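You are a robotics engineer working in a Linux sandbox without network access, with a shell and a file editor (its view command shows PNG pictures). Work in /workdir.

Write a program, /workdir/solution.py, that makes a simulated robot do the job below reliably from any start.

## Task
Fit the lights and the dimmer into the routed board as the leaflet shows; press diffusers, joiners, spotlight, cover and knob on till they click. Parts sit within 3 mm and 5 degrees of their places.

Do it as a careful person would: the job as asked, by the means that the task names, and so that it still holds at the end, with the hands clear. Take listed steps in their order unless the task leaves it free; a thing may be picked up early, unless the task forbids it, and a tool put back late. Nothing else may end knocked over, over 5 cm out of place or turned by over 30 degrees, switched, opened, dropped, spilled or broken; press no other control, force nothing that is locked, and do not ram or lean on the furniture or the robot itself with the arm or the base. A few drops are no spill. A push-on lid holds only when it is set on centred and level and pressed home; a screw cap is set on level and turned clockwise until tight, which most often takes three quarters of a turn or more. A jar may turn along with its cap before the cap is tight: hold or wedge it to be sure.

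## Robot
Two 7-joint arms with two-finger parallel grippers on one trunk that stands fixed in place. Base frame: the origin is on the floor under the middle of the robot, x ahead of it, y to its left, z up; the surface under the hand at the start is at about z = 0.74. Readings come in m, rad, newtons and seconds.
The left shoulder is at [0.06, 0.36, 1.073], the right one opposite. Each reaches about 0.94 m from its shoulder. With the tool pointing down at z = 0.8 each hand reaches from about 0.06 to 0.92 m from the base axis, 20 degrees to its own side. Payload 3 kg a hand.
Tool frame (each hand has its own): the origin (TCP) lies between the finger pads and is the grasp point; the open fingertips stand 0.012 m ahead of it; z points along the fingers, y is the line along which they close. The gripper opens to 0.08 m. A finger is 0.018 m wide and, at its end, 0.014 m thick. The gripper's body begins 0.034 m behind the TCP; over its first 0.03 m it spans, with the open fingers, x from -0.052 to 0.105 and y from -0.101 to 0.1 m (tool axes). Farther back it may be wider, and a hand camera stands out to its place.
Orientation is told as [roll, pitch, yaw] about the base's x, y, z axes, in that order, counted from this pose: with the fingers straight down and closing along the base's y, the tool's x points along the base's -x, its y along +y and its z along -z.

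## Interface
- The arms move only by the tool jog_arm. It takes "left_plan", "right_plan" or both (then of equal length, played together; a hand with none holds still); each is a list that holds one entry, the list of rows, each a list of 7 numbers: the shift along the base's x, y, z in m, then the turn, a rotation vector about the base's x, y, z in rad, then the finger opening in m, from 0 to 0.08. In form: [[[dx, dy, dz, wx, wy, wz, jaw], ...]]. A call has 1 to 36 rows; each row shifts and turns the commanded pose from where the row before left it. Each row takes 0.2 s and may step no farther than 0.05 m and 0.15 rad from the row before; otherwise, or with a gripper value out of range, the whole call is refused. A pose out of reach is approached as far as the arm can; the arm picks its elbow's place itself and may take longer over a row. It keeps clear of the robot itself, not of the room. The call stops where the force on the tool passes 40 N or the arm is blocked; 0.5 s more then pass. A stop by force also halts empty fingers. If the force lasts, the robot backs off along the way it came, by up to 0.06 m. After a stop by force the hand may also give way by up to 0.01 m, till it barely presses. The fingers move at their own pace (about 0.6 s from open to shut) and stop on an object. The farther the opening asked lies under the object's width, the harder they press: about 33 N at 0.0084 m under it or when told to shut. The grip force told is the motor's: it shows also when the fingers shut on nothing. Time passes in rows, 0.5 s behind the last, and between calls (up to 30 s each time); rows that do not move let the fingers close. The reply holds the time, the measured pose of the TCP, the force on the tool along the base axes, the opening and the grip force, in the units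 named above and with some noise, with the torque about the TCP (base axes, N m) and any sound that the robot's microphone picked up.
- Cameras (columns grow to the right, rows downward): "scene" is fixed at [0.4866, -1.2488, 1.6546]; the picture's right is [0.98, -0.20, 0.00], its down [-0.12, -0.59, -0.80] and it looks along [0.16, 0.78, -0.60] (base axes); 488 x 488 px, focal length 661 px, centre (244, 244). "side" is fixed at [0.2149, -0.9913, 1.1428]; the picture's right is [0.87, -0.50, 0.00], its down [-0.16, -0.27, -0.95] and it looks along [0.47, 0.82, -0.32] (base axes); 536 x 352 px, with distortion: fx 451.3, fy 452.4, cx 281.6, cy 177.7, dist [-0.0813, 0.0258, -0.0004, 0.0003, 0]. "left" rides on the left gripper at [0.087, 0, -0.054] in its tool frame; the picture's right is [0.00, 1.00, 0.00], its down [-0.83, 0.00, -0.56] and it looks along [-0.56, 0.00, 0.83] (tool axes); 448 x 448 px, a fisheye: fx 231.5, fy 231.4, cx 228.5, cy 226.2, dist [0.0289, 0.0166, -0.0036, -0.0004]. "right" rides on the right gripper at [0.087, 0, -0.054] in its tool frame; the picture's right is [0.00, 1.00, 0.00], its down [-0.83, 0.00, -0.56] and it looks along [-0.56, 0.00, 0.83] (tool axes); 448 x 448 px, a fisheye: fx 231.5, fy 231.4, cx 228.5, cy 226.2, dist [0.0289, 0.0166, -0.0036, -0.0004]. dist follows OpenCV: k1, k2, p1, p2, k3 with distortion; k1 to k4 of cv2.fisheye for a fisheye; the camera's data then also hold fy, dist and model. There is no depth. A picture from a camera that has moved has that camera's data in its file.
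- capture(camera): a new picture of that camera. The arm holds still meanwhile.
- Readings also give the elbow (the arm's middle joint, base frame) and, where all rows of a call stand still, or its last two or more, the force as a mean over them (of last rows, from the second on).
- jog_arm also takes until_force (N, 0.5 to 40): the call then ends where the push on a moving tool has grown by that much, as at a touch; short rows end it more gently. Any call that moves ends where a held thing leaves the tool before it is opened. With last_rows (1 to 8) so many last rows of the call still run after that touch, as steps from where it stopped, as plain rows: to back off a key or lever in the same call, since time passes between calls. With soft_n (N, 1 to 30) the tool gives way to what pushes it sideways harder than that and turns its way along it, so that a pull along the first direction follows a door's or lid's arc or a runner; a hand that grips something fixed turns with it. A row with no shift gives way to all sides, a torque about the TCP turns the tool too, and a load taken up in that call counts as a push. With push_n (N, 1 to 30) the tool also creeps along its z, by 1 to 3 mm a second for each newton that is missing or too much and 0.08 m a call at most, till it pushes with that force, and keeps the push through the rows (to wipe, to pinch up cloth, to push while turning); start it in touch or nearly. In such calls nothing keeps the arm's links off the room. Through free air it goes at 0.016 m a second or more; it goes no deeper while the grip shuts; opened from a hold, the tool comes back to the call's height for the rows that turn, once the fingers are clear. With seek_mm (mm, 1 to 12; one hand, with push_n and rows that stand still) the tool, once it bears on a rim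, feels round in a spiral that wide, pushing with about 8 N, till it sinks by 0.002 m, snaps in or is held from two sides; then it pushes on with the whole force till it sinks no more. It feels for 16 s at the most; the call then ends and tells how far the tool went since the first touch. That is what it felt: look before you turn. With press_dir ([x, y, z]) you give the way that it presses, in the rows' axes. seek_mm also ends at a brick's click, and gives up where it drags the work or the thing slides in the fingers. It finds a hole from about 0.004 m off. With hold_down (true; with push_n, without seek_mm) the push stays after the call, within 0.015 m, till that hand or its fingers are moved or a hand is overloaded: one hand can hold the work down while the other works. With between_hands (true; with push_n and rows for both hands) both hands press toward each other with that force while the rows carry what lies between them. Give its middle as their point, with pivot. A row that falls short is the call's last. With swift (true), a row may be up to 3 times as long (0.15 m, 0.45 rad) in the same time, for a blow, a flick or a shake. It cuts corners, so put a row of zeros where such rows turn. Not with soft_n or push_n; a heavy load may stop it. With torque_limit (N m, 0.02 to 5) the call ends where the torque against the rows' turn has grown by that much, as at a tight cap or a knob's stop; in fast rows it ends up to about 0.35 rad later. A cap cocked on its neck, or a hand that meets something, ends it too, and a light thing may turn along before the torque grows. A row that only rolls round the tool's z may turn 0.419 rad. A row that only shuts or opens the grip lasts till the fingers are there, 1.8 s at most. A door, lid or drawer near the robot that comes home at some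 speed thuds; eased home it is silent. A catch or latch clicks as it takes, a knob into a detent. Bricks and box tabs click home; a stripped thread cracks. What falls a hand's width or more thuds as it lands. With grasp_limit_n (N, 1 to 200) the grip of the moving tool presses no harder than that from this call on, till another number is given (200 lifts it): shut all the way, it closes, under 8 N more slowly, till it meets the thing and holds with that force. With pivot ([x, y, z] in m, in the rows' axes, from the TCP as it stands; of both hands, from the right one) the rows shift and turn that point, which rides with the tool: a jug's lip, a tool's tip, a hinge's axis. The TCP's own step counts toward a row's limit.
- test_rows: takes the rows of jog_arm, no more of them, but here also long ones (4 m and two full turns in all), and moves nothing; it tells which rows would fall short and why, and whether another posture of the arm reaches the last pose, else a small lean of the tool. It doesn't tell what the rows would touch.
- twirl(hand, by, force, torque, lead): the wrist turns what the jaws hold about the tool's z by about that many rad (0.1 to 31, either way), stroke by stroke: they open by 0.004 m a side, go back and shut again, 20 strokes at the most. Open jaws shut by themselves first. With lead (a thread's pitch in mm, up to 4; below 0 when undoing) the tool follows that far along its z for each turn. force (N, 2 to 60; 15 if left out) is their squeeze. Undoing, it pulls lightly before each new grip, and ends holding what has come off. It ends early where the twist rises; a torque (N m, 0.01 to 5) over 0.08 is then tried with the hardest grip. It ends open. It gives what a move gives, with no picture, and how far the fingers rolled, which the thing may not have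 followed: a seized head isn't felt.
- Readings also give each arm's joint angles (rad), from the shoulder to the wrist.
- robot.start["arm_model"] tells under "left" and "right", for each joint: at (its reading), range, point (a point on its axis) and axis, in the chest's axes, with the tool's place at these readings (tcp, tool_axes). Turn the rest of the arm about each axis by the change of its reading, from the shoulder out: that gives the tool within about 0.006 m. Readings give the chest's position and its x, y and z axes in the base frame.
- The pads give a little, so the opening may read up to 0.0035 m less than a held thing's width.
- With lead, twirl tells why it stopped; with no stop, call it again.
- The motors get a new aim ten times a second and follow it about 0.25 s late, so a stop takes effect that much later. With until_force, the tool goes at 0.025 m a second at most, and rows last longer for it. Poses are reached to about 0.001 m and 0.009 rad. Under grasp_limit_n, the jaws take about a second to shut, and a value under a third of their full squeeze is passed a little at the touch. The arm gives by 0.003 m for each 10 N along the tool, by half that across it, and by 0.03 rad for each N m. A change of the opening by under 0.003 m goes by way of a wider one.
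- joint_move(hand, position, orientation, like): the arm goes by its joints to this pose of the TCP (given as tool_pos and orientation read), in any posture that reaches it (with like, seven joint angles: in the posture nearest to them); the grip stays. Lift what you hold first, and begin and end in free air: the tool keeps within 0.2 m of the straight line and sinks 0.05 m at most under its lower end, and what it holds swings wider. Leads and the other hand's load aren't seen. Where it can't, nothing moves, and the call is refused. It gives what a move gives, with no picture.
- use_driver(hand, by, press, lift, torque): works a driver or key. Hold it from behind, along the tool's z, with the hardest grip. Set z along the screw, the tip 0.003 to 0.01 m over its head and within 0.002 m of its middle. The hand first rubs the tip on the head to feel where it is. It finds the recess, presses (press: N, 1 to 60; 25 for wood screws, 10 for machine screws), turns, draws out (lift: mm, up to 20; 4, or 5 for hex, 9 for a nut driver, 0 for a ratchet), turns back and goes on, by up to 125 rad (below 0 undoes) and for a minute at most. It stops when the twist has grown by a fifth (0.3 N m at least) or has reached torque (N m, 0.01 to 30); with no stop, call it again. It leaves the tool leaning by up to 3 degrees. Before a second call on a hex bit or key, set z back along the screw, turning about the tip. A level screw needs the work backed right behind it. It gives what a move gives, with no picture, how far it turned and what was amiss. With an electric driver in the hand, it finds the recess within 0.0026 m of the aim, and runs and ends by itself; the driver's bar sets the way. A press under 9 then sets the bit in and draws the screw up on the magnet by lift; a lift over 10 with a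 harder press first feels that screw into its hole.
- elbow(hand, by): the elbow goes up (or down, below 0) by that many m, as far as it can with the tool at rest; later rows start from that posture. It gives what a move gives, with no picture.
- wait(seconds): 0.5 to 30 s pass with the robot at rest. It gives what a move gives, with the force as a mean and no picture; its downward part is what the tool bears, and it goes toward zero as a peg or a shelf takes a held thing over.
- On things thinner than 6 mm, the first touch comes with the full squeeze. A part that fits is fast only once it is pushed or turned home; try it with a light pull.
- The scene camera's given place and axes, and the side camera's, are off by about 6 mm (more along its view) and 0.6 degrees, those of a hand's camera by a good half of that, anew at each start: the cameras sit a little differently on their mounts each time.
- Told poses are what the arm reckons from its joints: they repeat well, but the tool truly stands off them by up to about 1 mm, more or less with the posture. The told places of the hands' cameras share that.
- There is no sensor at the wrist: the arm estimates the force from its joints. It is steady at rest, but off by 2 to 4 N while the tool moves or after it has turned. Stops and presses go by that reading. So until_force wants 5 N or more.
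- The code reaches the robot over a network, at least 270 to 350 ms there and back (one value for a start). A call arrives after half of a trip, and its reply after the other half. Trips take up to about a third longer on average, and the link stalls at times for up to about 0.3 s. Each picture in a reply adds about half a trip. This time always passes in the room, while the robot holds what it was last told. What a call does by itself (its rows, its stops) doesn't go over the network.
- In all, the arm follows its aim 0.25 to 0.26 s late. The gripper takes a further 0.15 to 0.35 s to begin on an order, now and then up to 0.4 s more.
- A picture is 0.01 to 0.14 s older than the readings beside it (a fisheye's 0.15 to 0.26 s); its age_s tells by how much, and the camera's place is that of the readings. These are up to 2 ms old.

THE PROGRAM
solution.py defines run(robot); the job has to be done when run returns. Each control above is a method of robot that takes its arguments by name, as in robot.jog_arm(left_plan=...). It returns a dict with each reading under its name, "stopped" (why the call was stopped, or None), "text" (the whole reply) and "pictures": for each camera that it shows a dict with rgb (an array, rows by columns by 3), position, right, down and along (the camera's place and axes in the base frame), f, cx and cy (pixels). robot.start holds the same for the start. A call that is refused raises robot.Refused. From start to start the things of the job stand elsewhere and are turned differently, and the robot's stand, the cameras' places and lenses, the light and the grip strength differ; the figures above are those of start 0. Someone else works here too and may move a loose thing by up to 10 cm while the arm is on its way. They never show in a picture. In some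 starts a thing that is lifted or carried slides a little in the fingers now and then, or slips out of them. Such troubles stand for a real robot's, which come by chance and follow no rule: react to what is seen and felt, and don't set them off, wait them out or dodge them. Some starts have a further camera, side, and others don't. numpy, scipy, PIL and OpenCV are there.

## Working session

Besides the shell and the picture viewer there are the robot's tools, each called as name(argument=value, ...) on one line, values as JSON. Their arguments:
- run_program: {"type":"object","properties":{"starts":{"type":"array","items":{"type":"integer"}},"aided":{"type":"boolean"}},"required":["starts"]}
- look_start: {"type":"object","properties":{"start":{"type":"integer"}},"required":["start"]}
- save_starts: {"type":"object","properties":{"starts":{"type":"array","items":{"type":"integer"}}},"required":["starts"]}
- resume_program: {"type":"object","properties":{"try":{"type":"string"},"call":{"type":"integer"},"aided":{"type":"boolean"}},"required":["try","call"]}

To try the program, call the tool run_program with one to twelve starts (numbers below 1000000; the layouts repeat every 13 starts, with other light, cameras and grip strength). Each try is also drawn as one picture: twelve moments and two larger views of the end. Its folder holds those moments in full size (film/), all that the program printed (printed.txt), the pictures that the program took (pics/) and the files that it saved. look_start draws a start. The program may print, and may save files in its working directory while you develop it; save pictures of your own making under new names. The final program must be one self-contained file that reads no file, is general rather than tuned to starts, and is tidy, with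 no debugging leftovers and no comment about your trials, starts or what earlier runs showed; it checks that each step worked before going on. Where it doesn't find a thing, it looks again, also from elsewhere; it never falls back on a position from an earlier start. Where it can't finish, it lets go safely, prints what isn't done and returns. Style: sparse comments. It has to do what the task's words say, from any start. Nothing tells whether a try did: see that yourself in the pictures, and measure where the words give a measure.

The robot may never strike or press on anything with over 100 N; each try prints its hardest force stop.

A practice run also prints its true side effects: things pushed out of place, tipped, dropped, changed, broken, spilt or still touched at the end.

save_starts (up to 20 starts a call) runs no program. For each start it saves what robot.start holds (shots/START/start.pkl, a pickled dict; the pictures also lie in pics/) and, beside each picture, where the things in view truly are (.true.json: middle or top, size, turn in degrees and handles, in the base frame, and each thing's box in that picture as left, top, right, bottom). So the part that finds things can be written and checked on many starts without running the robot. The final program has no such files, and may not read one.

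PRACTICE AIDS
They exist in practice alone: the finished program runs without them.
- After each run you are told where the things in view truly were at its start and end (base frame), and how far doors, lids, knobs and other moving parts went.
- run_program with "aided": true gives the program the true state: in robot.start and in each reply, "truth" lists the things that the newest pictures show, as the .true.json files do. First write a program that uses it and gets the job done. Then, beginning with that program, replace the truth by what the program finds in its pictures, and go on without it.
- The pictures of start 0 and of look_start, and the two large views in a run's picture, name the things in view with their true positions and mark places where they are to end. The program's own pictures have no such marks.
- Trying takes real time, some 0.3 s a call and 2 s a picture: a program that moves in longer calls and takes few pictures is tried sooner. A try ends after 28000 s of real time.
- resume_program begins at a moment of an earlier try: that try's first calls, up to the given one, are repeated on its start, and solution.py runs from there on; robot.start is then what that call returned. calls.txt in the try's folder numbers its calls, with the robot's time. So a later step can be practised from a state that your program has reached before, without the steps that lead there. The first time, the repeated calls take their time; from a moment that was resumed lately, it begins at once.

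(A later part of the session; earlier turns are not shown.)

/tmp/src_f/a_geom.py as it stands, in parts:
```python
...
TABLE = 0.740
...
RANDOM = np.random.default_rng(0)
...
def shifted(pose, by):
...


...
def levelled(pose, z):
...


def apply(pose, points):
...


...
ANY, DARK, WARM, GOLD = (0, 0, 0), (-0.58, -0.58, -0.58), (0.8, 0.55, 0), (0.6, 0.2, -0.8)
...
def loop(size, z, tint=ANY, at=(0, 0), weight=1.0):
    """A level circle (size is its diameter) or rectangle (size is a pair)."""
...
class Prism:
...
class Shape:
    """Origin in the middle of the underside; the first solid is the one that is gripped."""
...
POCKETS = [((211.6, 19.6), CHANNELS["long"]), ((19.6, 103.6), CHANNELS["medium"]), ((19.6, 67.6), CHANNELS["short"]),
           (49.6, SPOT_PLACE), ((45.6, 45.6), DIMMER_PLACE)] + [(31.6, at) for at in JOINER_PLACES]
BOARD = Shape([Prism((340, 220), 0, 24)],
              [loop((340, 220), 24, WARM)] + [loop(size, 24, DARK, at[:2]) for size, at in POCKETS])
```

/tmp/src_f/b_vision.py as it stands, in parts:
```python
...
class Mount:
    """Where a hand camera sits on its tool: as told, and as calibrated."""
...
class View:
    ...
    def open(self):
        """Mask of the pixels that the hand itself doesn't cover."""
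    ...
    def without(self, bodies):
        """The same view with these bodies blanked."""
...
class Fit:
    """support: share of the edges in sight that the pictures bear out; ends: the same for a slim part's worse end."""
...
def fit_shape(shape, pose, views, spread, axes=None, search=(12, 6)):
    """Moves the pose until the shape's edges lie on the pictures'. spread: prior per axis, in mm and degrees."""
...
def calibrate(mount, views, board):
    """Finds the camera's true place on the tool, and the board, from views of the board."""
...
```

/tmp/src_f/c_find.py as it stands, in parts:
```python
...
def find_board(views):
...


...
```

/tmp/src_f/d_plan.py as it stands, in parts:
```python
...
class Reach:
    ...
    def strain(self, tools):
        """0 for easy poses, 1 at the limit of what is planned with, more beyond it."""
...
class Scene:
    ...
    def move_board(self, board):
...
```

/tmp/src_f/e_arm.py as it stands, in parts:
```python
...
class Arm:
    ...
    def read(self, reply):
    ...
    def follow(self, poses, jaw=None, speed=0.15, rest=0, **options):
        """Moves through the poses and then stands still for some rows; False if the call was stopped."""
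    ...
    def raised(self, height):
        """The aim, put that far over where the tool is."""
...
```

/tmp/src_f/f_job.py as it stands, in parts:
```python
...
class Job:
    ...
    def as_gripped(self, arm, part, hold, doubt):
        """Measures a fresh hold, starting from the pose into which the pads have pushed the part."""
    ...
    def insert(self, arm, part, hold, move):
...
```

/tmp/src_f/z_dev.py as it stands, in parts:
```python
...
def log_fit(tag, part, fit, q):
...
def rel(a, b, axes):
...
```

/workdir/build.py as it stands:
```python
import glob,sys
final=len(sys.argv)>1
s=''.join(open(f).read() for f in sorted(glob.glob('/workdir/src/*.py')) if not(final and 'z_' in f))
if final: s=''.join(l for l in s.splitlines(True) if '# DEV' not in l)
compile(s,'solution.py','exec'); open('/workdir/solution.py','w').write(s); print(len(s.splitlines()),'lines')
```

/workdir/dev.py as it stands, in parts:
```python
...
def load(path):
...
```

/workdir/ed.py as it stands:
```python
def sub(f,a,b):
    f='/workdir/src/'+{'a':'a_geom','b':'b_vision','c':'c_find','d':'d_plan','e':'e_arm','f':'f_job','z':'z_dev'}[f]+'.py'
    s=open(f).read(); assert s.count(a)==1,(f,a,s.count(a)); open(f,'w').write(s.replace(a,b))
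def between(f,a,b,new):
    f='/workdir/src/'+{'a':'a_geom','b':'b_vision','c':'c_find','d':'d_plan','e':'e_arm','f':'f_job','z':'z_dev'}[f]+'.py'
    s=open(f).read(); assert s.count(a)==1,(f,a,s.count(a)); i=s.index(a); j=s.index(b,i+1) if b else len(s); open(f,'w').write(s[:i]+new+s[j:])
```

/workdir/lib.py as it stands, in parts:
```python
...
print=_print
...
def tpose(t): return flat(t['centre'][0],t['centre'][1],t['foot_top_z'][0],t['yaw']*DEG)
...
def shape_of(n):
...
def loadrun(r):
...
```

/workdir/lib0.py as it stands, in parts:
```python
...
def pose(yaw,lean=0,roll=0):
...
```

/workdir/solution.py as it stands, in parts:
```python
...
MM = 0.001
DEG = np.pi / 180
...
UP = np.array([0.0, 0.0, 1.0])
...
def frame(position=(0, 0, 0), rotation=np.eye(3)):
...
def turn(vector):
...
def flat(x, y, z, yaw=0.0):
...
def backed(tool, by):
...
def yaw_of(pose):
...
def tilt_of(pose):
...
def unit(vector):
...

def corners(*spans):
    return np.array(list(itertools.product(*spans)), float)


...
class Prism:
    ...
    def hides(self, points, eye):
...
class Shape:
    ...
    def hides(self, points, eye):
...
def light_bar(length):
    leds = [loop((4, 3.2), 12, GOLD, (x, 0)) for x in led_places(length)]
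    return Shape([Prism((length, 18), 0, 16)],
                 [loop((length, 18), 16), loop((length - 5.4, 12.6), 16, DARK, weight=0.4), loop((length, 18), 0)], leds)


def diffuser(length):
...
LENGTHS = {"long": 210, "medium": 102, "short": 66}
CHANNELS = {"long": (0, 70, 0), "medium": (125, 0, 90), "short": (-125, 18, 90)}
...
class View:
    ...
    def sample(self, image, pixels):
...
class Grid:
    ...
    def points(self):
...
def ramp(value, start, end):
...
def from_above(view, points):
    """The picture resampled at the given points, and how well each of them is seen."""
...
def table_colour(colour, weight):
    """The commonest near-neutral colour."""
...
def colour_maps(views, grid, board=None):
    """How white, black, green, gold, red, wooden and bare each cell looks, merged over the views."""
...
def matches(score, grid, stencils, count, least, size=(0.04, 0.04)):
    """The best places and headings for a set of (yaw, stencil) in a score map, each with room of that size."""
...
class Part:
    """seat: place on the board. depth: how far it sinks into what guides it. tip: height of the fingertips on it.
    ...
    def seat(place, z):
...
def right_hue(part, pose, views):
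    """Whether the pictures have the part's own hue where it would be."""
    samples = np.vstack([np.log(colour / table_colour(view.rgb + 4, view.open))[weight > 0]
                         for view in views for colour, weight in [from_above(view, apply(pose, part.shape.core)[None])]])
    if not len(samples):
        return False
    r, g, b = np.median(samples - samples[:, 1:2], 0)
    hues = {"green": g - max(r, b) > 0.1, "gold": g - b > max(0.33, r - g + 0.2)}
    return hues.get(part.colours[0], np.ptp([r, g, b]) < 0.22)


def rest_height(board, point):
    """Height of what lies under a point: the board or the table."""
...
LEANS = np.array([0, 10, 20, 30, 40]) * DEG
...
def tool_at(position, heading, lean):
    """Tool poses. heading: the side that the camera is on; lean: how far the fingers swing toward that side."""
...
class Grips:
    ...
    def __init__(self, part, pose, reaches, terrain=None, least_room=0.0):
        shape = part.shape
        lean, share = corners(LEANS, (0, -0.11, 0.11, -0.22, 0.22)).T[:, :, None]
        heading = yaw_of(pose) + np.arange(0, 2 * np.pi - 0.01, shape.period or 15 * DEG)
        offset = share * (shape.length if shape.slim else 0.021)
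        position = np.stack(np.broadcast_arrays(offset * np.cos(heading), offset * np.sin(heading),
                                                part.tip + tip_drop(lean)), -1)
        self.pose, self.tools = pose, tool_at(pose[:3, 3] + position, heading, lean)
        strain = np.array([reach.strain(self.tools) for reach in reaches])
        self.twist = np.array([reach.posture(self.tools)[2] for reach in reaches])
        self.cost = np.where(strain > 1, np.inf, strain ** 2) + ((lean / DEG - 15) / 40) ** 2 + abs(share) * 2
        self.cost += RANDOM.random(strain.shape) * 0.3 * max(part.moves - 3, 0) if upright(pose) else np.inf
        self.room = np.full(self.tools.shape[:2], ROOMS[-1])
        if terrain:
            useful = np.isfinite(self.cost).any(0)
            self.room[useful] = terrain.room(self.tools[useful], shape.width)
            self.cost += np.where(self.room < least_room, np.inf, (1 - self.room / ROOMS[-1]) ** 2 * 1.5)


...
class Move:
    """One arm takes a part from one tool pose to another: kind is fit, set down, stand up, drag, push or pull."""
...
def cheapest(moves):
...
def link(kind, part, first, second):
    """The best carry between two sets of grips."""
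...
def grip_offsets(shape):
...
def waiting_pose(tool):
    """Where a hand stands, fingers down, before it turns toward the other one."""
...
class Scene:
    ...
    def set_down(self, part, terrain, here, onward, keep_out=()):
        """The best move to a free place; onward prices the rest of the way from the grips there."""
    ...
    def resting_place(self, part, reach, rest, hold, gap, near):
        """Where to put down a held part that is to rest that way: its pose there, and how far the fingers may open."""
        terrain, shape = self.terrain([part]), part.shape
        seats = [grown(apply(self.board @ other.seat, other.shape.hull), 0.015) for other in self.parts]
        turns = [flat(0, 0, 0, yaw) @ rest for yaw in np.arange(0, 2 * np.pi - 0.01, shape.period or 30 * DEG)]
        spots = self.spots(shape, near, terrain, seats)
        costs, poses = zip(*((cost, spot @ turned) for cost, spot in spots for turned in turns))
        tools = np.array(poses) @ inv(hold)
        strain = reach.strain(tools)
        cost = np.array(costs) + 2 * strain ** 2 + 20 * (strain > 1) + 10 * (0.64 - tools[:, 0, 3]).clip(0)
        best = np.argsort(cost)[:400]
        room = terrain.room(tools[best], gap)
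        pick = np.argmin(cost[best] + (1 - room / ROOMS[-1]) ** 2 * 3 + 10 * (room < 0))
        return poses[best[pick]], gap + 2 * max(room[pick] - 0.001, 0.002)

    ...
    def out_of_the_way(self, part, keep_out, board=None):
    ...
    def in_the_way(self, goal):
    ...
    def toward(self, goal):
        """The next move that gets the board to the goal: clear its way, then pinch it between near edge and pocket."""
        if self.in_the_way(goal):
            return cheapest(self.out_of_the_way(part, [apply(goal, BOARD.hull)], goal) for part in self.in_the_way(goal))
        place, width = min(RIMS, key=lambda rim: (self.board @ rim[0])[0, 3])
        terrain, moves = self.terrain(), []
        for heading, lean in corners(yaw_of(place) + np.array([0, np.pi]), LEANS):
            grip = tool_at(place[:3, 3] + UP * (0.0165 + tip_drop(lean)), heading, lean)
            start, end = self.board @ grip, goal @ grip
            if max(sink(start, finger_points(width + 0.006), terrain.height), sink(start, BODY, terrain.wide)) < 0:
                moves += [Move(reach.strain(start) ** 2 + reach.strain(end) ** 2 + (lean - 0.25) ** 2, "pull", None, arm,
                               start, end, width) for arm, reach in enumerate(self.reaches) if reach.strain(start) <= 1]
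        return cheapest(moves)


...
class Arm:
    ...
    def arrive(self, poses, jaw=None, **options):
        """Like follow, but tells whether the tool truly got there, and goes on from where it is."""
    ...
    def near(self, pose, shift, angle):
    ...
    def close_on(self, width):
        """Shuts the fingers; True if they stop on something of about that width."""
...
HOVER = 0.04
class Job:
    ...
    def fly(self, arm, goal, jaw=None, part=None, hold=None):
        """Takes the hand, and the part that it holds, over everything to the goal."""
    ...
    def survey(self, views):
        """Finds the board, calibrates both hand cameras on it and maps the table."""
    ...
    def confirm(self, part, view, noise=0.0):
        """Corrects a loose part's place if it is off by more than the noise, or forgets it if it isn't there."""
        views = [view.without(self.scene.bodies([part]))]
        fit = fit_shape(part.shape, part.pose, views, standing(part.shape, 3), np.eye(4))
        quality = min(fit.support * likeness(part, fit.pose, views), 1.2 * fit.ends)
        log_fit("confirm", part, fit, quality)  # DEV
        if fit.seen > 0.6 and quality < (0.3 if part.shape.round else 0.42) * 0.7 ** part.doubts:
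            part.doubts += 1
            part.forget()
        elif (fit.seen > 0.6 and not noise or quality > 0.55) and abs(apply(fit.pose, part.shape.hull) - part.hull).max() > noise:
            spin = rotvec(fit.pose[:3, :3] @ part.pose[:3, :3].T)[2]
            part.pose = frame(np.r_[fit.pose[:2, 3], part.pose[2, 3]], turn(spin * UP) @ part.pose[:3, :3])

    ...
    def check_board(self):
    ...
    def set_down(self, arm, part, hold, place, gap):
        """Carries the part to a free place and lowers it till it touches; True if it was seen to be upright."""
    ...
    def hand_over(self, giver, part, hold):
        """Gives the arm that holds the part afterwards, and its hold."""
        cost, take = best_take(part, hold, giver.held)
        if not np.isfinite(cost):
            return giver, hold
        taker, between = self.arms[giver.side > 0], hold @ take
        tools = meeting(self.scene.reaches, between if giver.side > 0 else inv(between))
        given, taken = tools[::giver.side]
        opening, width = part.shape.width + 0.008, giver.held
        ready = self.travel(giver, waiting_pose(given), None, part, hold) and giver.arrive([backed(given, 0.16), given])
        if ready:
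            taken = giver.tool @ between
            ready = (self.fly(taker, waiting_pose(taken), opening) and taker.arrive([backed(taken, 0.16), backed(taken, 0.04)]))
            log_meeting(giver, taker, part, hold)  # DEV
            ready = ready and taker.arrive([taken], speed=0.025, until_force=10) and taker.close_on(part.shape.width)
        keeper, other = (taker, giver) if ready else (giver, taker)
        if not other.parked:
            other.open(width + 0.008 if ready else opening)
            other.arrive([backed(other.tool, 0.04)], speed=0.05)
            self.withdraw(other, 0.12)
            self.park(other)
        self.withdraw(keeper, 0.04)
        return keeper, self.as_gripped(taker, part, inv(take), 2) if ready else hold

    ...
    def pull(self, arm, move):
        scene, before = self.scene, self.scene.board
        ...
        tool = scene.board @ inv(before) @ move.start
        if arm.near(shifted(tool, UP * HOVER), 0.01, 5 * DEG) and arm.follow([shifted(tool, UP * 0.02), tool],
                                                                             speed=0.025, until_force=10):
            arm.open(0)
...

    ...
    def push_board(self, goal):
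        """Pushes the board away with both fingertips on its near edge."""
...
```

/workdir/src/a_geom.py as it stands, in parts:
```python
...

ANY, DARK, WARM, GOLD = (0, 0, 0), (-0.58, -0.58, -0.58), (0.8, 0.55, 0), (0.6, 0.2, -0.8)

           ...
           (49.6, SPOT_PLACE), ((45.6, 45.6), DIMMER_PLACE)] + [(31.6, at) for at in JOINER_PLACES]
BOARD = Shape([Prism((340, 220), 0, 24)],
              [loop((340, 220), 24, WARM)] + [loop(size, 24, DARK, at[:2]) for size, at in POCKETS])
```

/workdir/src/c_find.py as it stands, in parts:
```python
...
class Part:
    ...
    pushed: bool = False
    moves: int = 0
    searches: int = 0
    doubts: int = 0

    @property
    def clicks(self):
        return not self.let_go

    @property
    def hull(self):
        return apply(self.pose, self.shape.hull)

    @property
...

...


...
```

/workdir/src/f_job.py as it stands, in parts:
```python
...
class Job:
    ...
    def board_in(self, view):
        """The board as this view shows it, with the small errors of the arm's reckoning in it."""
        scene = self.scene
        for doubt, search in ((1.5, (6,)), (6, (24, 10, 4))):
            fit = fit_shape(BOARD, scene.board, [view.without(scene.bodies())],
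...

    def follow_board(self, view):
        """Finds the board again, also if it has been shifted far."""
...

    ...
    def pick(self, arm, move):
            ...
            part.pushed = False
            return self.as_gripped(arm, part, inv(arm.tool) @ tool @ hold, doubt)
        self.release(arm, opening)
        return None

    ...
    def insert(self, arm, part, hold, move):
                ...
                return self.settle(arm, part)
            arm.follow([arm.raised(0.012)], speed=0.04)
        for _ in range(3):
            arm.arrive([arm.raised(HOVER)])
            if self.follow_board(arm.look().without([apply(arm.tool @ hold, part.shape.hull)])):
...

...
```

```bash
cd /workdir && cat > t21.py <<'E'
import sys,re; sys.path.insert(0,'/workdir')
from lib import *
ALT=Shape([Prism((340,220),0,24)],[loop((340,220),24)]+[loop(size,24,DARK,at[:2]) for size,at in POCKETS])
res=[]; rng=np.random.default_rng(1)
for r in sys.argv[1:]:
  for d in sorted(glob.glob(f'/workdir/runs/{r}*/log.txt')):
    name=d.split('/')[-2]; L,V=loadrun(name)
    lines=open(d).read().splitlines()
    for l in lines:
        m=re.search(r'v(\d+) board board q (\S+) seen (\S+) at \[(.*?)\] yaw (\S+)',l)
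        if not m: continue
        k=int(m.group(1)); v=V[k]
        if not v.truth: continue
        tb=[t for t in v.truth if t['name']=='routed board']
        if not tb: continue
        T=tpose(tb[0])
        a=rng.random()*6.28; a=round(a/1.57)*1.57 if rng.random()<0.5 else a; s=np.exp(rng.uniform(np.log(.003),np.log(.08)))
        P0=shifted(T,[s*np.cos(a),s*np.sin(a),0])
        bodies=[]
        for t in v.truth:
            sh=shape_of(t['name'])
            if sh is not None and sh is not BOARD: bodies+=[apply(P0@inv(T)@tpose(t) if t['foot_top_z'][0]>0.745 and t['foot_top_z'][1]<0.8 else tpose(t),so.hull) for so in sh.solids]
        w=v.without(bodies)
        out=[s*1e3]
        for sh in (BOARD,ALT):
          for doubt, search in ((1.5, (6,)), (6, (24, 10, 4))):
            f=fit_shape(sh,P0,[w],(doubt, doubt, 0.6, 0.25, 0.25, 0.4 * doubt),search=search)
            q=apply(inv(T),v.tool[:3,3]*[1,1,0]+[0,0,.764])
            out+= [f.support,norm((apply(f.pose,q)-apply(T,q))*1e3)]
        res.append(out)
res=np.array(res); np.save('/tmp/t21.npy',res)
for k,n in ((1,'warm fine'),(3,'warm wide'),(5,'any fine'),(7,'any wide')):
    bad=res[:,k+1]>3
    print(n,'wrong fits support top', np.sort(res[bad,k])[::-1][:14], 'n',bad.sum(),'right low',np.sort(res[~bad,k])[:8])
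E
python t21.py 033 032 022
```

```text
warm fine wrong fits support top [0.69 0.69 0.64 0.63 0.6  0.59 0.59 0.58 0.58 0.57 0.57 0.55 0.55 0.54] n 163 right low [0.49 0.54 0.6  0.61 0.64 0.64 0.65 0.72]
warm wide wrong fits support top [0.79 0.71 0.71 0.61 0.61 0.59 0.58 0.56 0.55 0.54 0.54 0.49 0.48 0.47] n 91 right low [0.48 0.5  0.52 0.52 0.55 0.55 0.59 0.63]
any fine wrong fits support top [0.77 0.71 0.69 0.67 0.67 0.66 0.65 0.65 0.65 0.64 0.63 0.6  0.59 0.59] n 164 right low [0.58 0.59 0.6  0.7  0.72 0.75 0.76 0.77]
any wide wrong fits support top [0.78 0.78 0.77 0.71 0.7  0.66 0.6  0.58 0.58 0.57 0.54 0.52 0.52 0.51] n 96 right low [0.49 0.52 0.63 0.63 0.64 0.65 0.65 0.65]
```

```bash
cd /workdir && cat > t22.py <<'E'
import sys,re; sys.path.insert(0,'/workdir')
import lib
from lib import *
ALT=Shape([Prism((340,220),0,24)],[loop((340,220),24)]+[loop(size,24,DARK,at[:2]) for size,at in POCKETS]); OLD=BOARD
for r in sys.argv[1:]:
  for d in sorted(glob.glob(f'/workdir/runs/{r}*/log.txt')):
    name=d.split('/')[-2]; L,V=loadrun(name)
    st=pickle.load(open(f'/workdir/runs/{name}/log.pkl','rb'))
    for hand in ('left','right'):
        own=[v for v in V[:14] if v.hand==hand][:6]
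        T=tpose([t for v in own for t in v.truth if t['name']=='routed board'][0]); out=[]
        for sh in (OLD,ALT):
            lib.BOARD=sh
            m=Mount(own[0].mount.told)
            for v in own: v.mount=m; v.masks={}
            b0=find_board(own[1:2])
            b=calibrate(m,own,shifted(T,[0.006,-0.005,0]))
            sup=[fit_shape(sh,b,[v],(1.5,1.5,1.5,.5,.5,.5),search=(4,)).support for v in own]
            out.append((m.true,b,min(sup),None if b0 is None else norm(b0[:2,3]-T[:2,3])*1e3))
        print(name,hand,rel(out[0][0],out[1][0],np.eye(4)),rel(T,out[0][1],np.eye(4))[:3],rel(T,out[1][1],np.eye(4))[:3],'%.2f %.2f'%(out[0][2],out[1][2]),out[0][3] and round(out[0][3],1),out[1][3] and round(out[1][3],1))
E
python t22.py 033 032 022 021
```

```text
033_start60 left [-0.  0.  0.  0.  0.  0.] [ 0.6 -0.1  0. ] [ 0.6 -0.1  0. ] 0.95 0.95 2.4 2.4
033_start60 right [ 0. -0.  0. -0. -0. -0.] [ 0.4 -0.2 -0. ] [ 0.4 -0.2 -0. ] 0.95 0.95 4.6 4.6
033_start67 left [ 0.  0.  0.  0. -0.  0.] [-0.3 -1.3 -0.1] [-0.3 -1.3 -0.1] 0.95 0.95 2.4 2.4
033_start67 right [-0. -0. -0. -0.  0.  0.] [-0.   0.  -0.1] [-0.   0.  -0.1] 0.93 0.93 3.7 3.7
033_start68 left [-0.  0.  0.  0.  0. -0.] [ 0.4 -0.   0. ] [ 0.4 -0.   0. ] 0.96 0.96 1.9 1.9
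033_start68 right [ 0. -0.  0. -0. -0. -0.] [-0.3  0.7 -0. ] [-0.3  0.7 -0. ] 0.95 0.95 1.1 1.1
033_start69 left [ 0. -0. -0. -0. -0. -0.] [ 0.5 -1.1 -0. ] [ 0.5 -1.1 -0. ] 0.94 0.94 4.6 4.6
033_start69 right [-0. -0. -0. -0.  0.  0.] [-0.4 -0.2 -0. ] [-0.4 -0.2 -0. ] 0.95 0.95 5.2 5.2
032_start60 left [-0.  0.  0.  0.  0. -0.] [ 0.6 -0.1  0. ] [ 0.6 -0.1  0. ] 0.95 0.95 2.5 2.5
032_start60 right [-0.  0.  0.  0.  0. -0.] [ 0.4 -0.2 -0. ] [ 0.4 -0.2 -0. ] 0.95 0.95 4.7 4.7
032_start64 left [ 0.  0.  0.  0. -0.  0.] [ 0.2 -0.5 -0.1] [ 0.2 -0.5 -0.1] 0.92 0.92 3.5 3.5
032_start64 right [-0. -0.  0. -0.  0.  0.] [ 0.2 -0.7  0. ] [ 0.2 -0.7  0. ] 0.95 0.95 3.7 3.7
032_start65 left [-0.  0.  0.  0.  0. -0.] [ 0.1 -0.  -0. ] [ 0.1  0.  -0. ] 0.95 0.95 3.5 3.5
032_start65 right [ 0. -0.  0. -0. -0. -0.] [ 0.3  0.3 -0. ] [ 0.3  0.3 -0. ] 0.94 0.94 2.9 2.9
032_start66 left [-0.  0.  0.  0.  0.  0.] [-0.9 -1.1  0. ] [-0.9 -1.1  0. ] 0.95 0.95 5.8 5.8
032_start66 right [-0.  0.  0. -0. -0.  0.] [-0.5 -0.5 -0. ] [-0.5 -0.5 -0. ] 0.95 0.95 2.9 2.9
022_start56 left [ 0. -0.  0. -0. -0.  0.] [-0.  -0.4 -0. ] [-0.  -0.4 -0. ] 0.95 0.95 4.4 4.4
022_start56 right [-0. -0. -0. -0.  0.  0.] [-0.   0.2  0. ] [-0.   0.2  0. ] 0.95 0.95 6.2 6.2
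022_start57 left [-0.  0.  0.  0.  0.  0.] [-0.4  0.1 -0. ] [-0.4  0.1 -0. ] 0.95 0.95 0.8 0.8
022_start57 right [-0. -0.  0. -0.  0.  0.] [-0.4  0.3 -0. ] [-0.4  0.3 -0. ] 0.95 0.95 2.2 2.2
022_start58 left [-0.  0.  0.  0.  0. -0.] [-0.2 -0.7 -0. ] [-0.2 -0.7 -0. ] 0.95 0.95 7.3 7.3
022_start58 right [-0. -0.  0. -0.  0.  0.] [ 0.2 -0.2 -0. ] [ 0.2 -0.2 -0. ] 0.94 0.94 3.1 3.1
022_start59 left [ 0.  0.  0.  0. -0. -0.] [ 0.7 -0.5  0. ] [ 0.7 -0.5  0. ] 0.95 0.95 5.0 5.0
022_start59 right [-0. -0. -0. -0.  0.  0.] [-0.  -0.1  0. ] [-0.  -0.1  0. ] 0.95 0.95 2.8 2.8
021_start48 left [-0.  0.  0.  0.  0. -0.] [-0.8 -0.5 -0.1] [-0.8 -0.5 -0.1] 0.95 0.95 1.4 1.4
021_start48 right [-0. -0.  0. -0.  0.  0.] [-0.9  1.  -0.1] [-0.9  1.  -0.1] 0.95 0.95 3.6 3.6
021_start49 left [-0.  0.  0.  0.  0.  0.] [-0.7 -0.3 -0. ] [-0.7 -0.3 -0. ] 0.95 0.95 3.3 3.3
021_start49 right [-0.  0.  0.  0.  0.  0.] [0.2 0.3 0. ] [0.2 0.3 0. ] 0.95 0.95 2.0 2.0
021_start50 left [-0.  0.  0.  0.  0.  0.] [-0.4 -0.4 -0.1] [-0.4 -0.4 -0.1] 0.94 0.94 5.6 5.6
021_start50 right [ 0. -0.  0. -0. -0. -0.] [-0.2 -0.3 -0. ] [-0.2 -0.3 -0. ] 0.95 0.95 1.4 1.4
021_start51 left [-0.  0.  0.  0.  0. -0.] [ 0. -1. -0.] [ 0. -1. -0.] 0.95 0.95 0.6 0.6
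021_start51 right [-0. -0. -0. -0.  0. -0.] [ 0.7 -0.2 -0. ] [ 0.7 -0.2 -0. ] 0.93 0.93 3.6 3.6
021_start52 left [-0.  0.  0.  0.  0.  0.] [ 0.7  0.2 -0. ] [ 0.7  0.2 -0. ] 0.95 0.95 2.0 2.0
021_start52 right [-0. -0.  0. -0.  0. -0.] [-0.1  0.3  0. ] [-0.1  0.3  0. ] 0.95 0.95 2.2 2.2
021_start53 left [-0.  0.  0.  0.  0. -0.] [0.4 0.2 0. ] [0.4 0.2 0. ] 0.95 0.95 5.9 5.9
021_start53 right [ 0. -0.  0. -0. -0. -0.] [ 0.1 -0.8  0. ] [ 0.1 -0.8  0. ] 0.96 0.96 4.7 4.7
021_start54 left [-0. -0. -0. -0.  0.  0.] [-0.  -0.3 -0. ] [-0.  -0.3 -0. ] 0.95 0.95 3.6 3.6
021_start54 right [-0. -0. -0. -0.  0.  0.] [-0.5  0.2 -0.1] [-0.5  0.2 -0.1] 0.94 0.94 5.9 5.9
021_start55 left [-0.  0.  0.  0.  0. -0.] [-0.2  0.4 -0.1] [-0.2  0.4 -0.1] 0.95 0.95 3.5 3.5
021_start55 right [-0. -0.  0. -0.  0.  0.] [-0.1  1.1 -0. ] [-0.1  1.1 -0. ] 0.94 0.94 1.9 1.9
```

```bash
cd /workdir && grep -n "WARM" src/*.py && python - <<'E'
from ed import *
sub('a','ANY, DARK, WARM, GOLD = (0, 0, 0), (-0.58, -0.58, -0.58), (0.8, 0.55, 0), (0.6, 0.2, -0.8)','ANY, DARK, GOLD = (0, 0, 0), (-0.58, -0.58, -0.58), (0.6, 0.2, -0.8)')
sub('a','''BOARD = Shape([Prism((340, 220), 0, 24)],
              [loop((340, 220), 24, WARM)] + [loop(size, 24, DARK, at[:2]) for size, at in POCKETS])''',
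'''BOARD = Shape([Prism((340, 220), 0, 24)], [loop((340, 220), 24)] + [loop(size, 24, DARK, at[:2]) for size, at in POCKETS])''')
between('f','''        scene = self.scene
        for doubt, search in ((1.5''','    def follow_board','''        scene, views, best = self.scene, [view.without(self.scene.bodies())], Fit(None)
        for doubt, search in ((1.5, (6,)), (6, (24, 10, 4))):
            if best.support < 0.8:
                fit = fit_shape(BOARD, scene.board, views, (doubt, doubt, 0.6, 0.25, 0.25, 0.4 * doubt), search=search)
                log_fit("board", None, fit, fit.support)  # DEV
                best = fit if fit.support > best.support + 0.03 else best
        if best.support < 0.62:
            return None
        scene.move_board(levelled(best.pose, TABLE))
        return best.pose

''')
E
grep -n "part.moves" src/*.py; grep -h "board board q" runs/03[23]*/log.txt runs/02[12]*/log.txt | awk '{print $6}' | sort -n | head -60 | tr '\n' ' '
```

```text
src/a_geom.py:100:ANY, DARK, WARM, GOLD = (0, 0, 0), (-0.58, -0.58, -0.58), (0.8, 0.55, 0), (0.6, 0.2, -0.8)
src/a_geom.py:242:              [loop((340, 220), 24, WARM)] + [loop(size, 24, DARK, at[:2]) for size, at in POCKETS])
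src/d_plan.py:143:        self.cost += RANDOM.random(strain.shape) * 0.3 * max(part.moves - 3, 0) if upright(pose) else np.inf
src/d_plan.py:219:            cost += RANDOM.random() * 0.3 * max(part.moves - 3, 0)
src/f_job.py:569:                move.part.moves += 1
src/z_dev.py:27:    if tag == "confirm" and q > 0.6 and part.moves == 0: return
0.06 0.08 0.12 0.13 0.51 0.51 0.52 0.53 0.53 0.53 0.58 0.61 0.62 0.63 0.68 0.69 0.73 0.74 0.77 0.77 0.80 0.81 0.82 0.83 0.83 0.83 0.83 0.83 0.83 0.84 0.84 0.84 0.84 0.84 0.85 0.85 0.86 0.86 0.86 0.86 0.86 0.86 0.87 0.87 0.87 0.87 0.87 0.87 0.87 0.88 0.88 0.88 0.88 0.88 0.88 0.88 0.88 0.88 0.88 0.88 
```

```bash
cd /workdir && python - <<'E'
from ed import *
sub('d','RANDOM.random(strain.shape) * 0.3 * max(part.moves - 3, 0) if','RANDOM.random(strain.shape) * part.variety if')
sub('d','cost += RANDOM.random() * 0.3 * max(part.moves - 3, 0)','cost += RANDOM.random() * part.variety')
sub('c','''    moves: int = 0
''','''    moves: int = 0
    misses: int = 0
''')
sub('c','''    @property
    def hull(self):
        return apply(self.pose''','''    @property
    def variety(self):
        """How much chance goes into the costs of its grips, so that a way that fails isn't taken again and again."""
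        return 0.3 * max(self.moves - 3, 0) + 0.5 * self.misses

    @property
    def hull(self):
        return apply(self.pose''')
sub('f','''            arm.follow([arm.raised(0.012)], speed=0.04)
        for _ in range(3):''','''            arm.follow([arm.raised(0.012)], speed=0.04)
        part.misses += 1
        for _ in range(3):''')
sub('f','''            return self.as_gripped(arm, part, inv(arm.tool) @ tool @ hold, doubt)
        self.release''','''            return self.as_gripped(arm, part, inv(arm.tool) @ tool @ hold, doubt)
        part.misses += 1
        self.release''')
E
python build.py final && awk 'length>120 {print FILENAME":"FNR": "length}' src/[a-f]*.py | wc -l; awk 'length>120 && !/# DEV/ {print FILENAME":"FNR": "$0}' src/[a-f]*.py
```

```text
2110 lines
30
src/a_geom.py:202:         rows = rows[(norm(np.cross(unit(eye - rows[:, :3]), rows[:, 3:6]), axis=1) > 0.3) & ~self.hides(rows[:, :3], eye)]
src/a_geom.py:216:                  [loop((length, 18), 16), loop((length - 5.4, 12.6), 16, DARK, weight=0.4), loop((length, 18), 0)], leds)
src/a_geom.py:241: BOARD = Shape([Prism((340, 220), 0, 24)], [loop((340, 220), 24)] + [loop(size, 24, DARK, at[:2]) for size, at in POCKETS])
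src/b_vision.py:9:     link = np.r_[corners((-9, 9), (half + 5, half + 13.5), (-7,)), corners((-11, 11), (half + 6, half + 26), (-34, -22))]
src/b_vision.py:197:                     flat(board[0, 3] + x[6] * MM, board[1, 3] + x[7] * MM, TABLE + x[8] * MM, yaw_of(board) + x[9] * DEG))
src/c_find.py:144:     return [flat(x, y, TABLE, yaw) for _, x, y, yaw in matches(colour_maps(views, grid)["wood"], grid, stencils, 1, 0.25)]
src/c_find.py:219:     diffusers = [Part(f"{size} diffuser", diffuser(length), ("white",), seat(CHANNELS[size], 25), 0.005, 0.0065, base=bar)
src/c_find.py:280:                          for view in views for colour, weight in [from_above(view, apply(pose, part.shape.core)[None])]])
src/c_find.py:339:         for yaws in np.array_split(np.arange(0, period - 0.01, np.pi if shape.slim else 30 * DEG) if period else [0], 2):
src/d_plan.py:181:     cost = first.cost[..., None] + second.cost[..., None, :] + 0.2 * abs(first.twist[..., None] - second.twist[..., None, :])
src/d_plan.py:214:             tools = np.array([frame(middle + UP * z * MM, roll @ tool_at(middle, heading, lean)[:3, :3]) for z, _ in depths])
src/d_plan.py:257:     heading, lean, offset = corners(np.arange(0, 2 * np.pi - 0.01, shape.period or 15 * DEG), LEANS, grip_offsets(shape)).T
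src/d_plan.py:262:     cost = np.where(apart < 0.004, np.inf, 3 * ramp(apart, 0.015, 0.004) + 0.5 * lean + 5 * abs(offset)) + ways[0][:, 2, 2] + 1
src/d_plan.py:292:     line = np.array([frame(start[:3, 3] + t * shift, turn(t * spin * UP) @ turn(t * tilt) @ start[:3, :3]) for t in shares])
src/d_plan.py:303:     cost = 0.3 * strain ** 2 + 30 * (strain - 0.9).clip(0) + 30 * (lowest + rise - TABLE - 0.06).clip(0) * (rise > 0) + abs(pulls)
src/d_plan.py:350:         return norm(off[:2, 3]) < 0.0025 and off[2, 3] < part.depth + 0.002 and tilt_of(off) < 8 * DEG and askew < 3 * DEG
src/d_plan.py:465:         for (arm, reach), aside in itertools.product(enumerate(self.reaches), np.array([0, 22, -22, 34, -34, 46, -46]) * MM):
src/d_plan.py:492:             standing = levelled(frame(apply(pose, part.shape.middle), pose[:3, :3]), rest_height(self.board, pose[:3, 3]))
src/d_plan.py:512:             best = cheapest([best, self.set_down(part, terrain, here, lambda grips: link("fit", part, grips, seat).cost)])
src/d_plan.py:520:         best = self.set_down(part, terrain, here, lambda grips: min(link("fit", part, grips, seat).cost, 7 + grips.cost.min()),
src/d_plan.py:558:             costs[pull] = 10 * pull + 2 * (pull > 0) + 40 * max(0, pull - margin - 0.015) + 2.5 * len(self.in_the_way(goal))
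src/d_plan.py:579:             return cheapest(self.out_of_the_way(part, [apply(goal, BOARD.hull)], goal) for part in self.in_the_way(goal))
src/d_plan.py:586:                 moves += [Move(reach.strain(start) ** 2 + reach.strain(end) ** 2 + (lean - 0.25) ** 2, "pull", None, arm,
src/f_job.py:96:         elif (fit.seen > 0.6 and not noise or quality > 0.55) and abs(apply(fit.pose, part.shape.hull) - part.hull).max() > noise:
src/f_job.py:192:         for point in [last, *sorted(points + RANDOM.normal(0, 0.015, points.shape), key=lambda point: norm(point - last))]:
src/f_job.py:329:             ready = (self.fly(taker, waiting_pose(taken), opening) and taker.arrive([backed(taken, 0.16), backed(taken, 0.04)]))
src/f_job.py:383:             if arm.clicked or arm.force[2] - free > 22 or not arm.follow([shifted(home, -UP * below)], speed=0.02, rest=2):
src/f_job.py:433:         down = arm.follow([shifted(tool, UP * 0.025), shifted(tool, UP * 0.012)], 0, speed=0.025, rest=1, until_force=10)
src/f_job.py:560:             if home is None or not self.check_board() or home[0, 3] - scene.board[0, 3] < 0.015 or scene.in_the_way(home):
src/f_job.py:595:         if self.survey([View(pictures[arm.name], arm.mount, arm.tool, arm.gap) for arm in self.arms]) or self.survey([]):
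```

```bash
cd /workdir && cp -r src /tmp/src_g && python - <<'E'
from ed import *
sub('a','''        rows = rows[(norm(np.cross(unit(eye - rows[:, :3]), rows[:, 3:6]), axis=1) > 0.3) & ~self.hides(rows[:, :3], eye)]
''','''        end_on = norm(np.cross(unit(eye - rows[:, :3]), rows[:, 3:6]), axis=1) <= 0.3
        rows = rows[~end_on & ~self.hides(rows[:, :3], eye)]
''')
sub('a','''    return Shape([Prism((length, 18), 0, 16)],
                 [loop((length, 18), 16), loop((length - 5.4, 12.6), 16, DARK, weight=0.4), loop((length, 18), 0)], leds)''',
'''    groove = loop((length - 5.4, 12.6), 16, DARK, weight=0.4)
    return Shape([Prism((length, 18), 0, 16)], [loop((length, 18), 16), groove, loop((length, 18), 0)], leds)''')
sub('a','''BOARD = Shape([Prism((340, 220), 0, 24)], [loop((340, 220), 24)] + [loop(size, 24, DARK, at[:2]) for size, at in POCKETS])''',
'''BOARD = Shape([Prism((340, 220), 0, 24)],
              [loop((340, 220), 24)] + [loop(size, 24, DARK, at[:2]) for size, at in POCKETS])''')
sub('b','''    link = np.r_[corners((-9, 9), (half + 5, half + 13.5), (-7,)), corners((-11, 11), (half + 6, half + 26), (-34, -22))]''',
'''    link = np.r_[corners((-9, 9), (half + 5, half + 13.5), (-7,)),
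                 corners((-11, 11), (half + 6, half + 26), (-34, -22))]''')
sub('b','''                    flat(board[0, 3] + x[6] * MM, board[1, 3] + x[7] * MM, TABLE + x[8] * MM, yaw_of(board) + x[9] * DEG))''',
'''                    flat(*(np.r_[board[:2, 3], TABLE] + x[6:9] * MM), yaw_of(board) + x[9] * DEG))''')
sub('c','''    return [flat(x, y, TABLE, yaw) for _, x, y, yaw in matches(colour_maps(views, grid)["wood"], grid, stencils, 1, 0.25)]''',
'''    wood = colour_maps(views, grid)["wood"]
    return [flat(x, y, TABLE, yaw) for _, x, y, yaw in matches(wood, grid, stencils, 1, 0.25)]''')
sub('c','''    diffusers = [Part(f"{size} diffuser", diffuser(length), ("white",), seat(CHANNELS[size], 25), 0.005, 0.0065, base=bar)
                 for (size, length), bar in zip(LENGTHS.items(), bars)]''',
'''    diffusers = [Part(f"{size} diffuser", diffuser(length), ("white",), seat(CHANNELS[size], 25), 0.005, 0.0065,
                      base=bar) for (size, length), bar in zip(LENGTHS.items(), bars)]''')
sub('c','''    samples = np.vstack([np.log(colour / table_colour(view.rgb + 4, view.open))[weight > 0]
                         for view in views for colour, weight in [from_above(view, apply(pose, part.shape.core)[None])]])''',
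'''    points, samples = apply(pose, part.shape.core)[None], []
    for view in views:
        colour, weight = from_above(view, points)
        samples.extend(np.log(colour / table_colour(view.rgb + 4, view.open))[weight > 0])''')
sub('c','''    if not len(samples):
        return False
    r, g, b = np.median(samples - samples[:, 1:2], 0)''','''    if not samples:
        return False
    r, g, b = np.median([sample - sample[1] for sample in samples], 0)''')
sub('c','''        for yaws in np.array_split(np.arange(0, period - 0.01, np.pi if shape.slim else 30 * DEG) if period else [0], 2):''',
'''        all_yaws = np.arange(0, period - 0.01, np.pi if shape.slim else 30 * DEG) if period else [0]
        for yaws in np.array_split(all_yaws, 2):''')
sub('d','''    cost = first.cost[..., None] + second.cost[..., None, :] + 0.2 * abs(first.twist[..., None] - second.twist[..., None, :])''',
'''    twist = abs(first.twist[..., None] - second.twist[..., None, :])
    cost = first.cost[..., None] + second.cost[..., None, :] + 0.2 * twist''')
sub('d','''            tools = np.array([frame(middle + UP * z * MM, roll @ tool_at(middle, heading, lean)[:3, :3]) for z, _ in depths])''',
'''            rotation = roll @ tool_at(middle, heading, lean)[:3, :3]
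            tools = np.array([frame(middle + UP * z * MM, rotation) for z, _ in depths])''')
sub('d','''    heading, lean, offset = corners(np.arange(0, 2 * np.pi - 0.01, shape.period or 15 * DEG), LEANS, grip_offsets(shape)).T''',
'''    heading, lean, offset = corners(all_round(shape.period or 15 * DEG), LEANS, grip_offsets(shape)).T''')
sub('d','heading = yaw_of(pose) + np.arange(0, 2 * np.pi - 0.01, shape.period or 15 * DEG)','heading = yaw_of(pose) + all_round(shape.period or 15 * DEG)')
sub('d','for yaw in np.arange(0, 2 * np.pi - 0.01, shape.period or 30 * DEG)]','for yaw in all_round(shape.period or 30 * DEG)]')
sub('a','''def corners(*spans):''','''def all_round(step):
    return np.arange(0, 2 * np.pi - 0.01, step)


def corners(*spans):''')
sub('d','''    cost = np.where(apart < 0.004, np.inf, 3 * ramp(apart, 0.015, 0.004) + 0.5 * lean + 5 * abs(offset)) + ways[0][:, 2, 2] + 1''',
'''    cost = 3 * ramp(apart, 0.015, 0.004) + 0.5 * lean + 5 * abs(offset) + ways[0][:, 2, 2] + 1
    cost[apart < 0.004] = np.inf''')
sub('d','''    line = np.array([frame(start[:3, 3] + t * shift, turn(t * spin * UP) @ turn(t * tilt) @ start[:3, :3]) for t in shares])''',
'''    line = np.array([frame(start[:3, 3] + t * shift, turn(t * spin * UP) @ turn(t * tilt) @ start[:3, :3])
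                     for t in shares])''')
sub('d','''    cost = 0.3 * strain ** 2 + 30 * (strain - 0.9).clip(0) + 30 * (lowest + rise - TABLE - 0.06).clip(0) * (rise > 0) + abs(pulls)''',
'''    climb = (lowest + rise - TABLE - 0.06).clip(0) * (rise > 0)
    cost = 0.3 * strain ** 2 + 30 * (strain - 0.9).clip(0) + 30 * climb + abs(pulls)''')
sub('d','''        return norm(off[:2, 3]) < 0.0025 and off[2, 3] < part.depth + 0.002 and tilt_of(off) < 8 * DEG and askew < 3 * DEG''',
'''        close = norm(off[:2, 3]) < 0.0025 and off[2, 3] < part.depth + 0.002
        return close and tilt_of(off) < 8 * DEG and askew < 3 * DEG''')
sub('d','''        for (arm, reach), aside in itertools.product(enumerate(self.reaches), np.array([0, 22, -22, 34, -34, 46, -46]) * MM):''',
'''        asides = np.array([0, 22, -22, 34, -34, 46, -46]) * MM
        for (arm, reach), aside in itertools.product(enumerate(self.reaches), asides):''')
sub('d','''            standing = levelled(frame(apply(pose, part.shape.middle), pose[:3, :3]), rest_height(self.board, pose[:3, 3]))
            grips = self.grips(part, standing, terrain)''',
'''            stood = flat(*apply(pose, part.shape.middle)[:2], rest_height(self.board, pose[:3, 3]), yaw_of(pose))
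            grips = self.grips(part, stood, terrain)''')
sub('d','''            best = cheapest([best, self.set_down(part, terrain, here, lambda grips: link("fit", part, grips, seat).cost)])''',
'''            regrip = self.set_down(part, terrain, here, lambda grips: link("fit", part, grips, seat).cost)
            best = cheapest([best, regrip])''')
sub('d','''        best = self.set_down(part, terrain, here, lambda grips: min(link("fit", part, grips, seat).cost, 7 + grips.cost.min()),
                             keep_out)''',
'''        best = self.set_down(part, terrain, here,
                             lambda grips: min(link("fit", part, grips, seat).cost, 7 + grips.cost.min()), keep_out)''')
sub('d','''            costs[pull] = 10 * pull + 2 * (pull > 0) + 40 * max(0, pull - margin - 0.015) + 2.5 * len(self.in_the_way(goal))''',
'''            overhang = max(0, pull - margin - 0.015)
            costs[pull] = 10 * pull + 2 * (pull > 0) + 40 * overhang + 2.5 * len(self.in_the_way(goal))''')
sub('d','''        if self.in_the_way(goal):
            return cheapest(self.out_of_the_way(part, [apply(goal, BOARD.hull)], goal) for part in self.in_the_way(goal))''',
'''        blockers = self.in_the_way(goal)
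        if blockers:
            return cheapest(self.out_of_the_way(part, [apply(goal, BOARD.hull)], goal) for part in blockers)''')
sub('d','''                moves += [Move(reach.strain(start) ** 2 + reach.strain(end) ** 2 + (lean - 0.25) ** 2, "pull", None, arm,
                               start, end, width) for arm, reach in enumerate(self.reaches) if reach.strain(start) <= 1]''',
'''                moves += [Move(reach.strain(start) ** 2 + reach.strain(end) ** 2 + (lean - 0.25) ** 2,
                               "pull", None, arm, start, end, width)
                          for arm, reach in enumerate(self.reaches) if reach.strain(start) <= 1]''')
sub('f','''        if fit.seen > 0.6 and quality < (0.3''','''        trusted = fit.seen > 0.6 and not noise or quality > 0.55
        if fit.seen > 0.6 and quality < (0.3''')
sub('f','''        elif (fit.seen > 0.6 and not noise or quality > 0.55) and abs(''','''        elif trusted and abs(''')
sub('f','''        for point in [last, *sorted(points + RANDOM.normal(0, 0.015, points.shape), key=lambda point: norm(point - last))]:''',
'''        points += RANDOM.normal(0, 0.015, points.shape)
        for point in [last, *sorted(points, key=lambda point: norm(point - last))]:''')
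sub('f','''            ready = (self.fly(taker, waiting_pose(taken), opening) and taker.arrive([backed(taken, 0.16), backed(taken, 0.04)]))
''','''            ready = (self.fly(taker, waiting_pose(taken), opening)
                     and taker.arrive([backed(taken, 0.16), backed(taken, 0.04)])
                     and taker.arrive([taken], speed=0.025, until_force=10) and taker.close_on(part.shape.width))
''')
sub('f','''            ready = ready and taker.arrive([taken], speed=0.025, until_force=10) and taker.close_on(part.shape.width)
''','')
sub('f','''            if arm.clicked or arm.force[2] - free > 22 or not arm.follow([shifted(home, -UP * below)], speed=0.02, rest=2):''',
'''            enough = arm.clicked or arm.force[2] - free > 22
            if enough or not arm.follow([shifted(home, -UP * below)], speed=0.02, rest=2):''')
sub('f','''        down = arm.follow([shifted(tool, UP * 0.025), shifted(tool, UP * 0.012)], 0, speed=0.025, rest=1, until_force=10)''',
'''        above = [shifted(tool, UP * 0.025), shifted(tool, UP * 0.012)]
        down = arm.follow(above, 0, speed=0.025, rest=1, until_force=10)''')
sub('f','''            if home is None or not self.check_board() or home[0, 3] - scene.board[0, 3] < 0.015 or scene.in_the_way(home):
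                return
            self.push_board(home)''','''            if home is None or not self.check_board():
                return
            if home[0, 3] - scene.board[0, 3] < 0.015 or scene.in_the_way(home):
                return
            self.push_board(home)''')
sub('f','''        if self.survey([View(pictures[arm.name], arm.mount, arm.tool, arm.gap) for arm in self.arms]) or self.survey([]):''',
'''        views = [View(pictures[arm.name], arm.mount, arm.tool, arm.gap) for arm in self.arms]
        if self.survey(views) or self.survey([]):''')
sub('f','''        if arm.near(shifted(tool, UP * HOVER), 0.01, 5 * DEG) and arm.follow([shifted(tool, UP * 0.02), tool],
                                                                             speed=0.025, until_force=10):''',
'''        over = arm.near(shifted(tool, UP * HOVER), 0.01, 5 * DEG)
        if over and arm.follow([shifted(tool, UP * 0.02), tool], speed=0.025, until_force=10):''')
E
awk 'length>120 && !/# DEV/ {print FILENAME":"FNR": "$0}' src/[a-f]*.py; python build.py final; python - <<'E'
import ast,builtins
s=open('/workdir/solution.py').read(); t=ast.parse(s)
defs=set(); uses=set()
for n in ast.walk(t):
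    if isinstance(n,(ast.FunctionDef,ast.ClassDef)): defs.add(n.name)
    elif isinstance(n,ast.Name): (defs if isinstance(n.ctx,ast.Store) else uses).add(n.id)
    elif isinstance(n,ast.Attribute): (defs if isinstance(n.ctx,ast.Store) else uses).add(n.attr)
    elif isinstance(n,ast.arg): defs.add(n.arg)
    elif isinstance(n,ast.alias): defs.add(n.asname or n.name.split('.')[0])
print('unused',sorted(defs-uses))
names={n.id for n in ast.walk(t) if isinstance(n,ast.Name) and isinstance(n.ctx,ast.Load)}
print('undefined',sorted(names-defs-set(dir(builtins))))
for f in ast.walk(t):
    if isinstance(f,ast.FunctionDef):
        st={n.id for n in ast.walk(f) if isinstance(n,ast.Name) and isinstance(n.ctx,ast.Store)}|{a.arg for a in f.args.args}
        ld={n.id for n in ast.walk(f) if isinstance(n,ast.Name) and isinstance(n.ctx,ast.Load)}
        if st-ld-{'_','self'}: print(f.name,st-ld)
E
python build.py
```

```text
2140 lines
unused ['_', '__init__', '__post_init__', 'run']
undefined ['error', 'slip']
2239 lines
```

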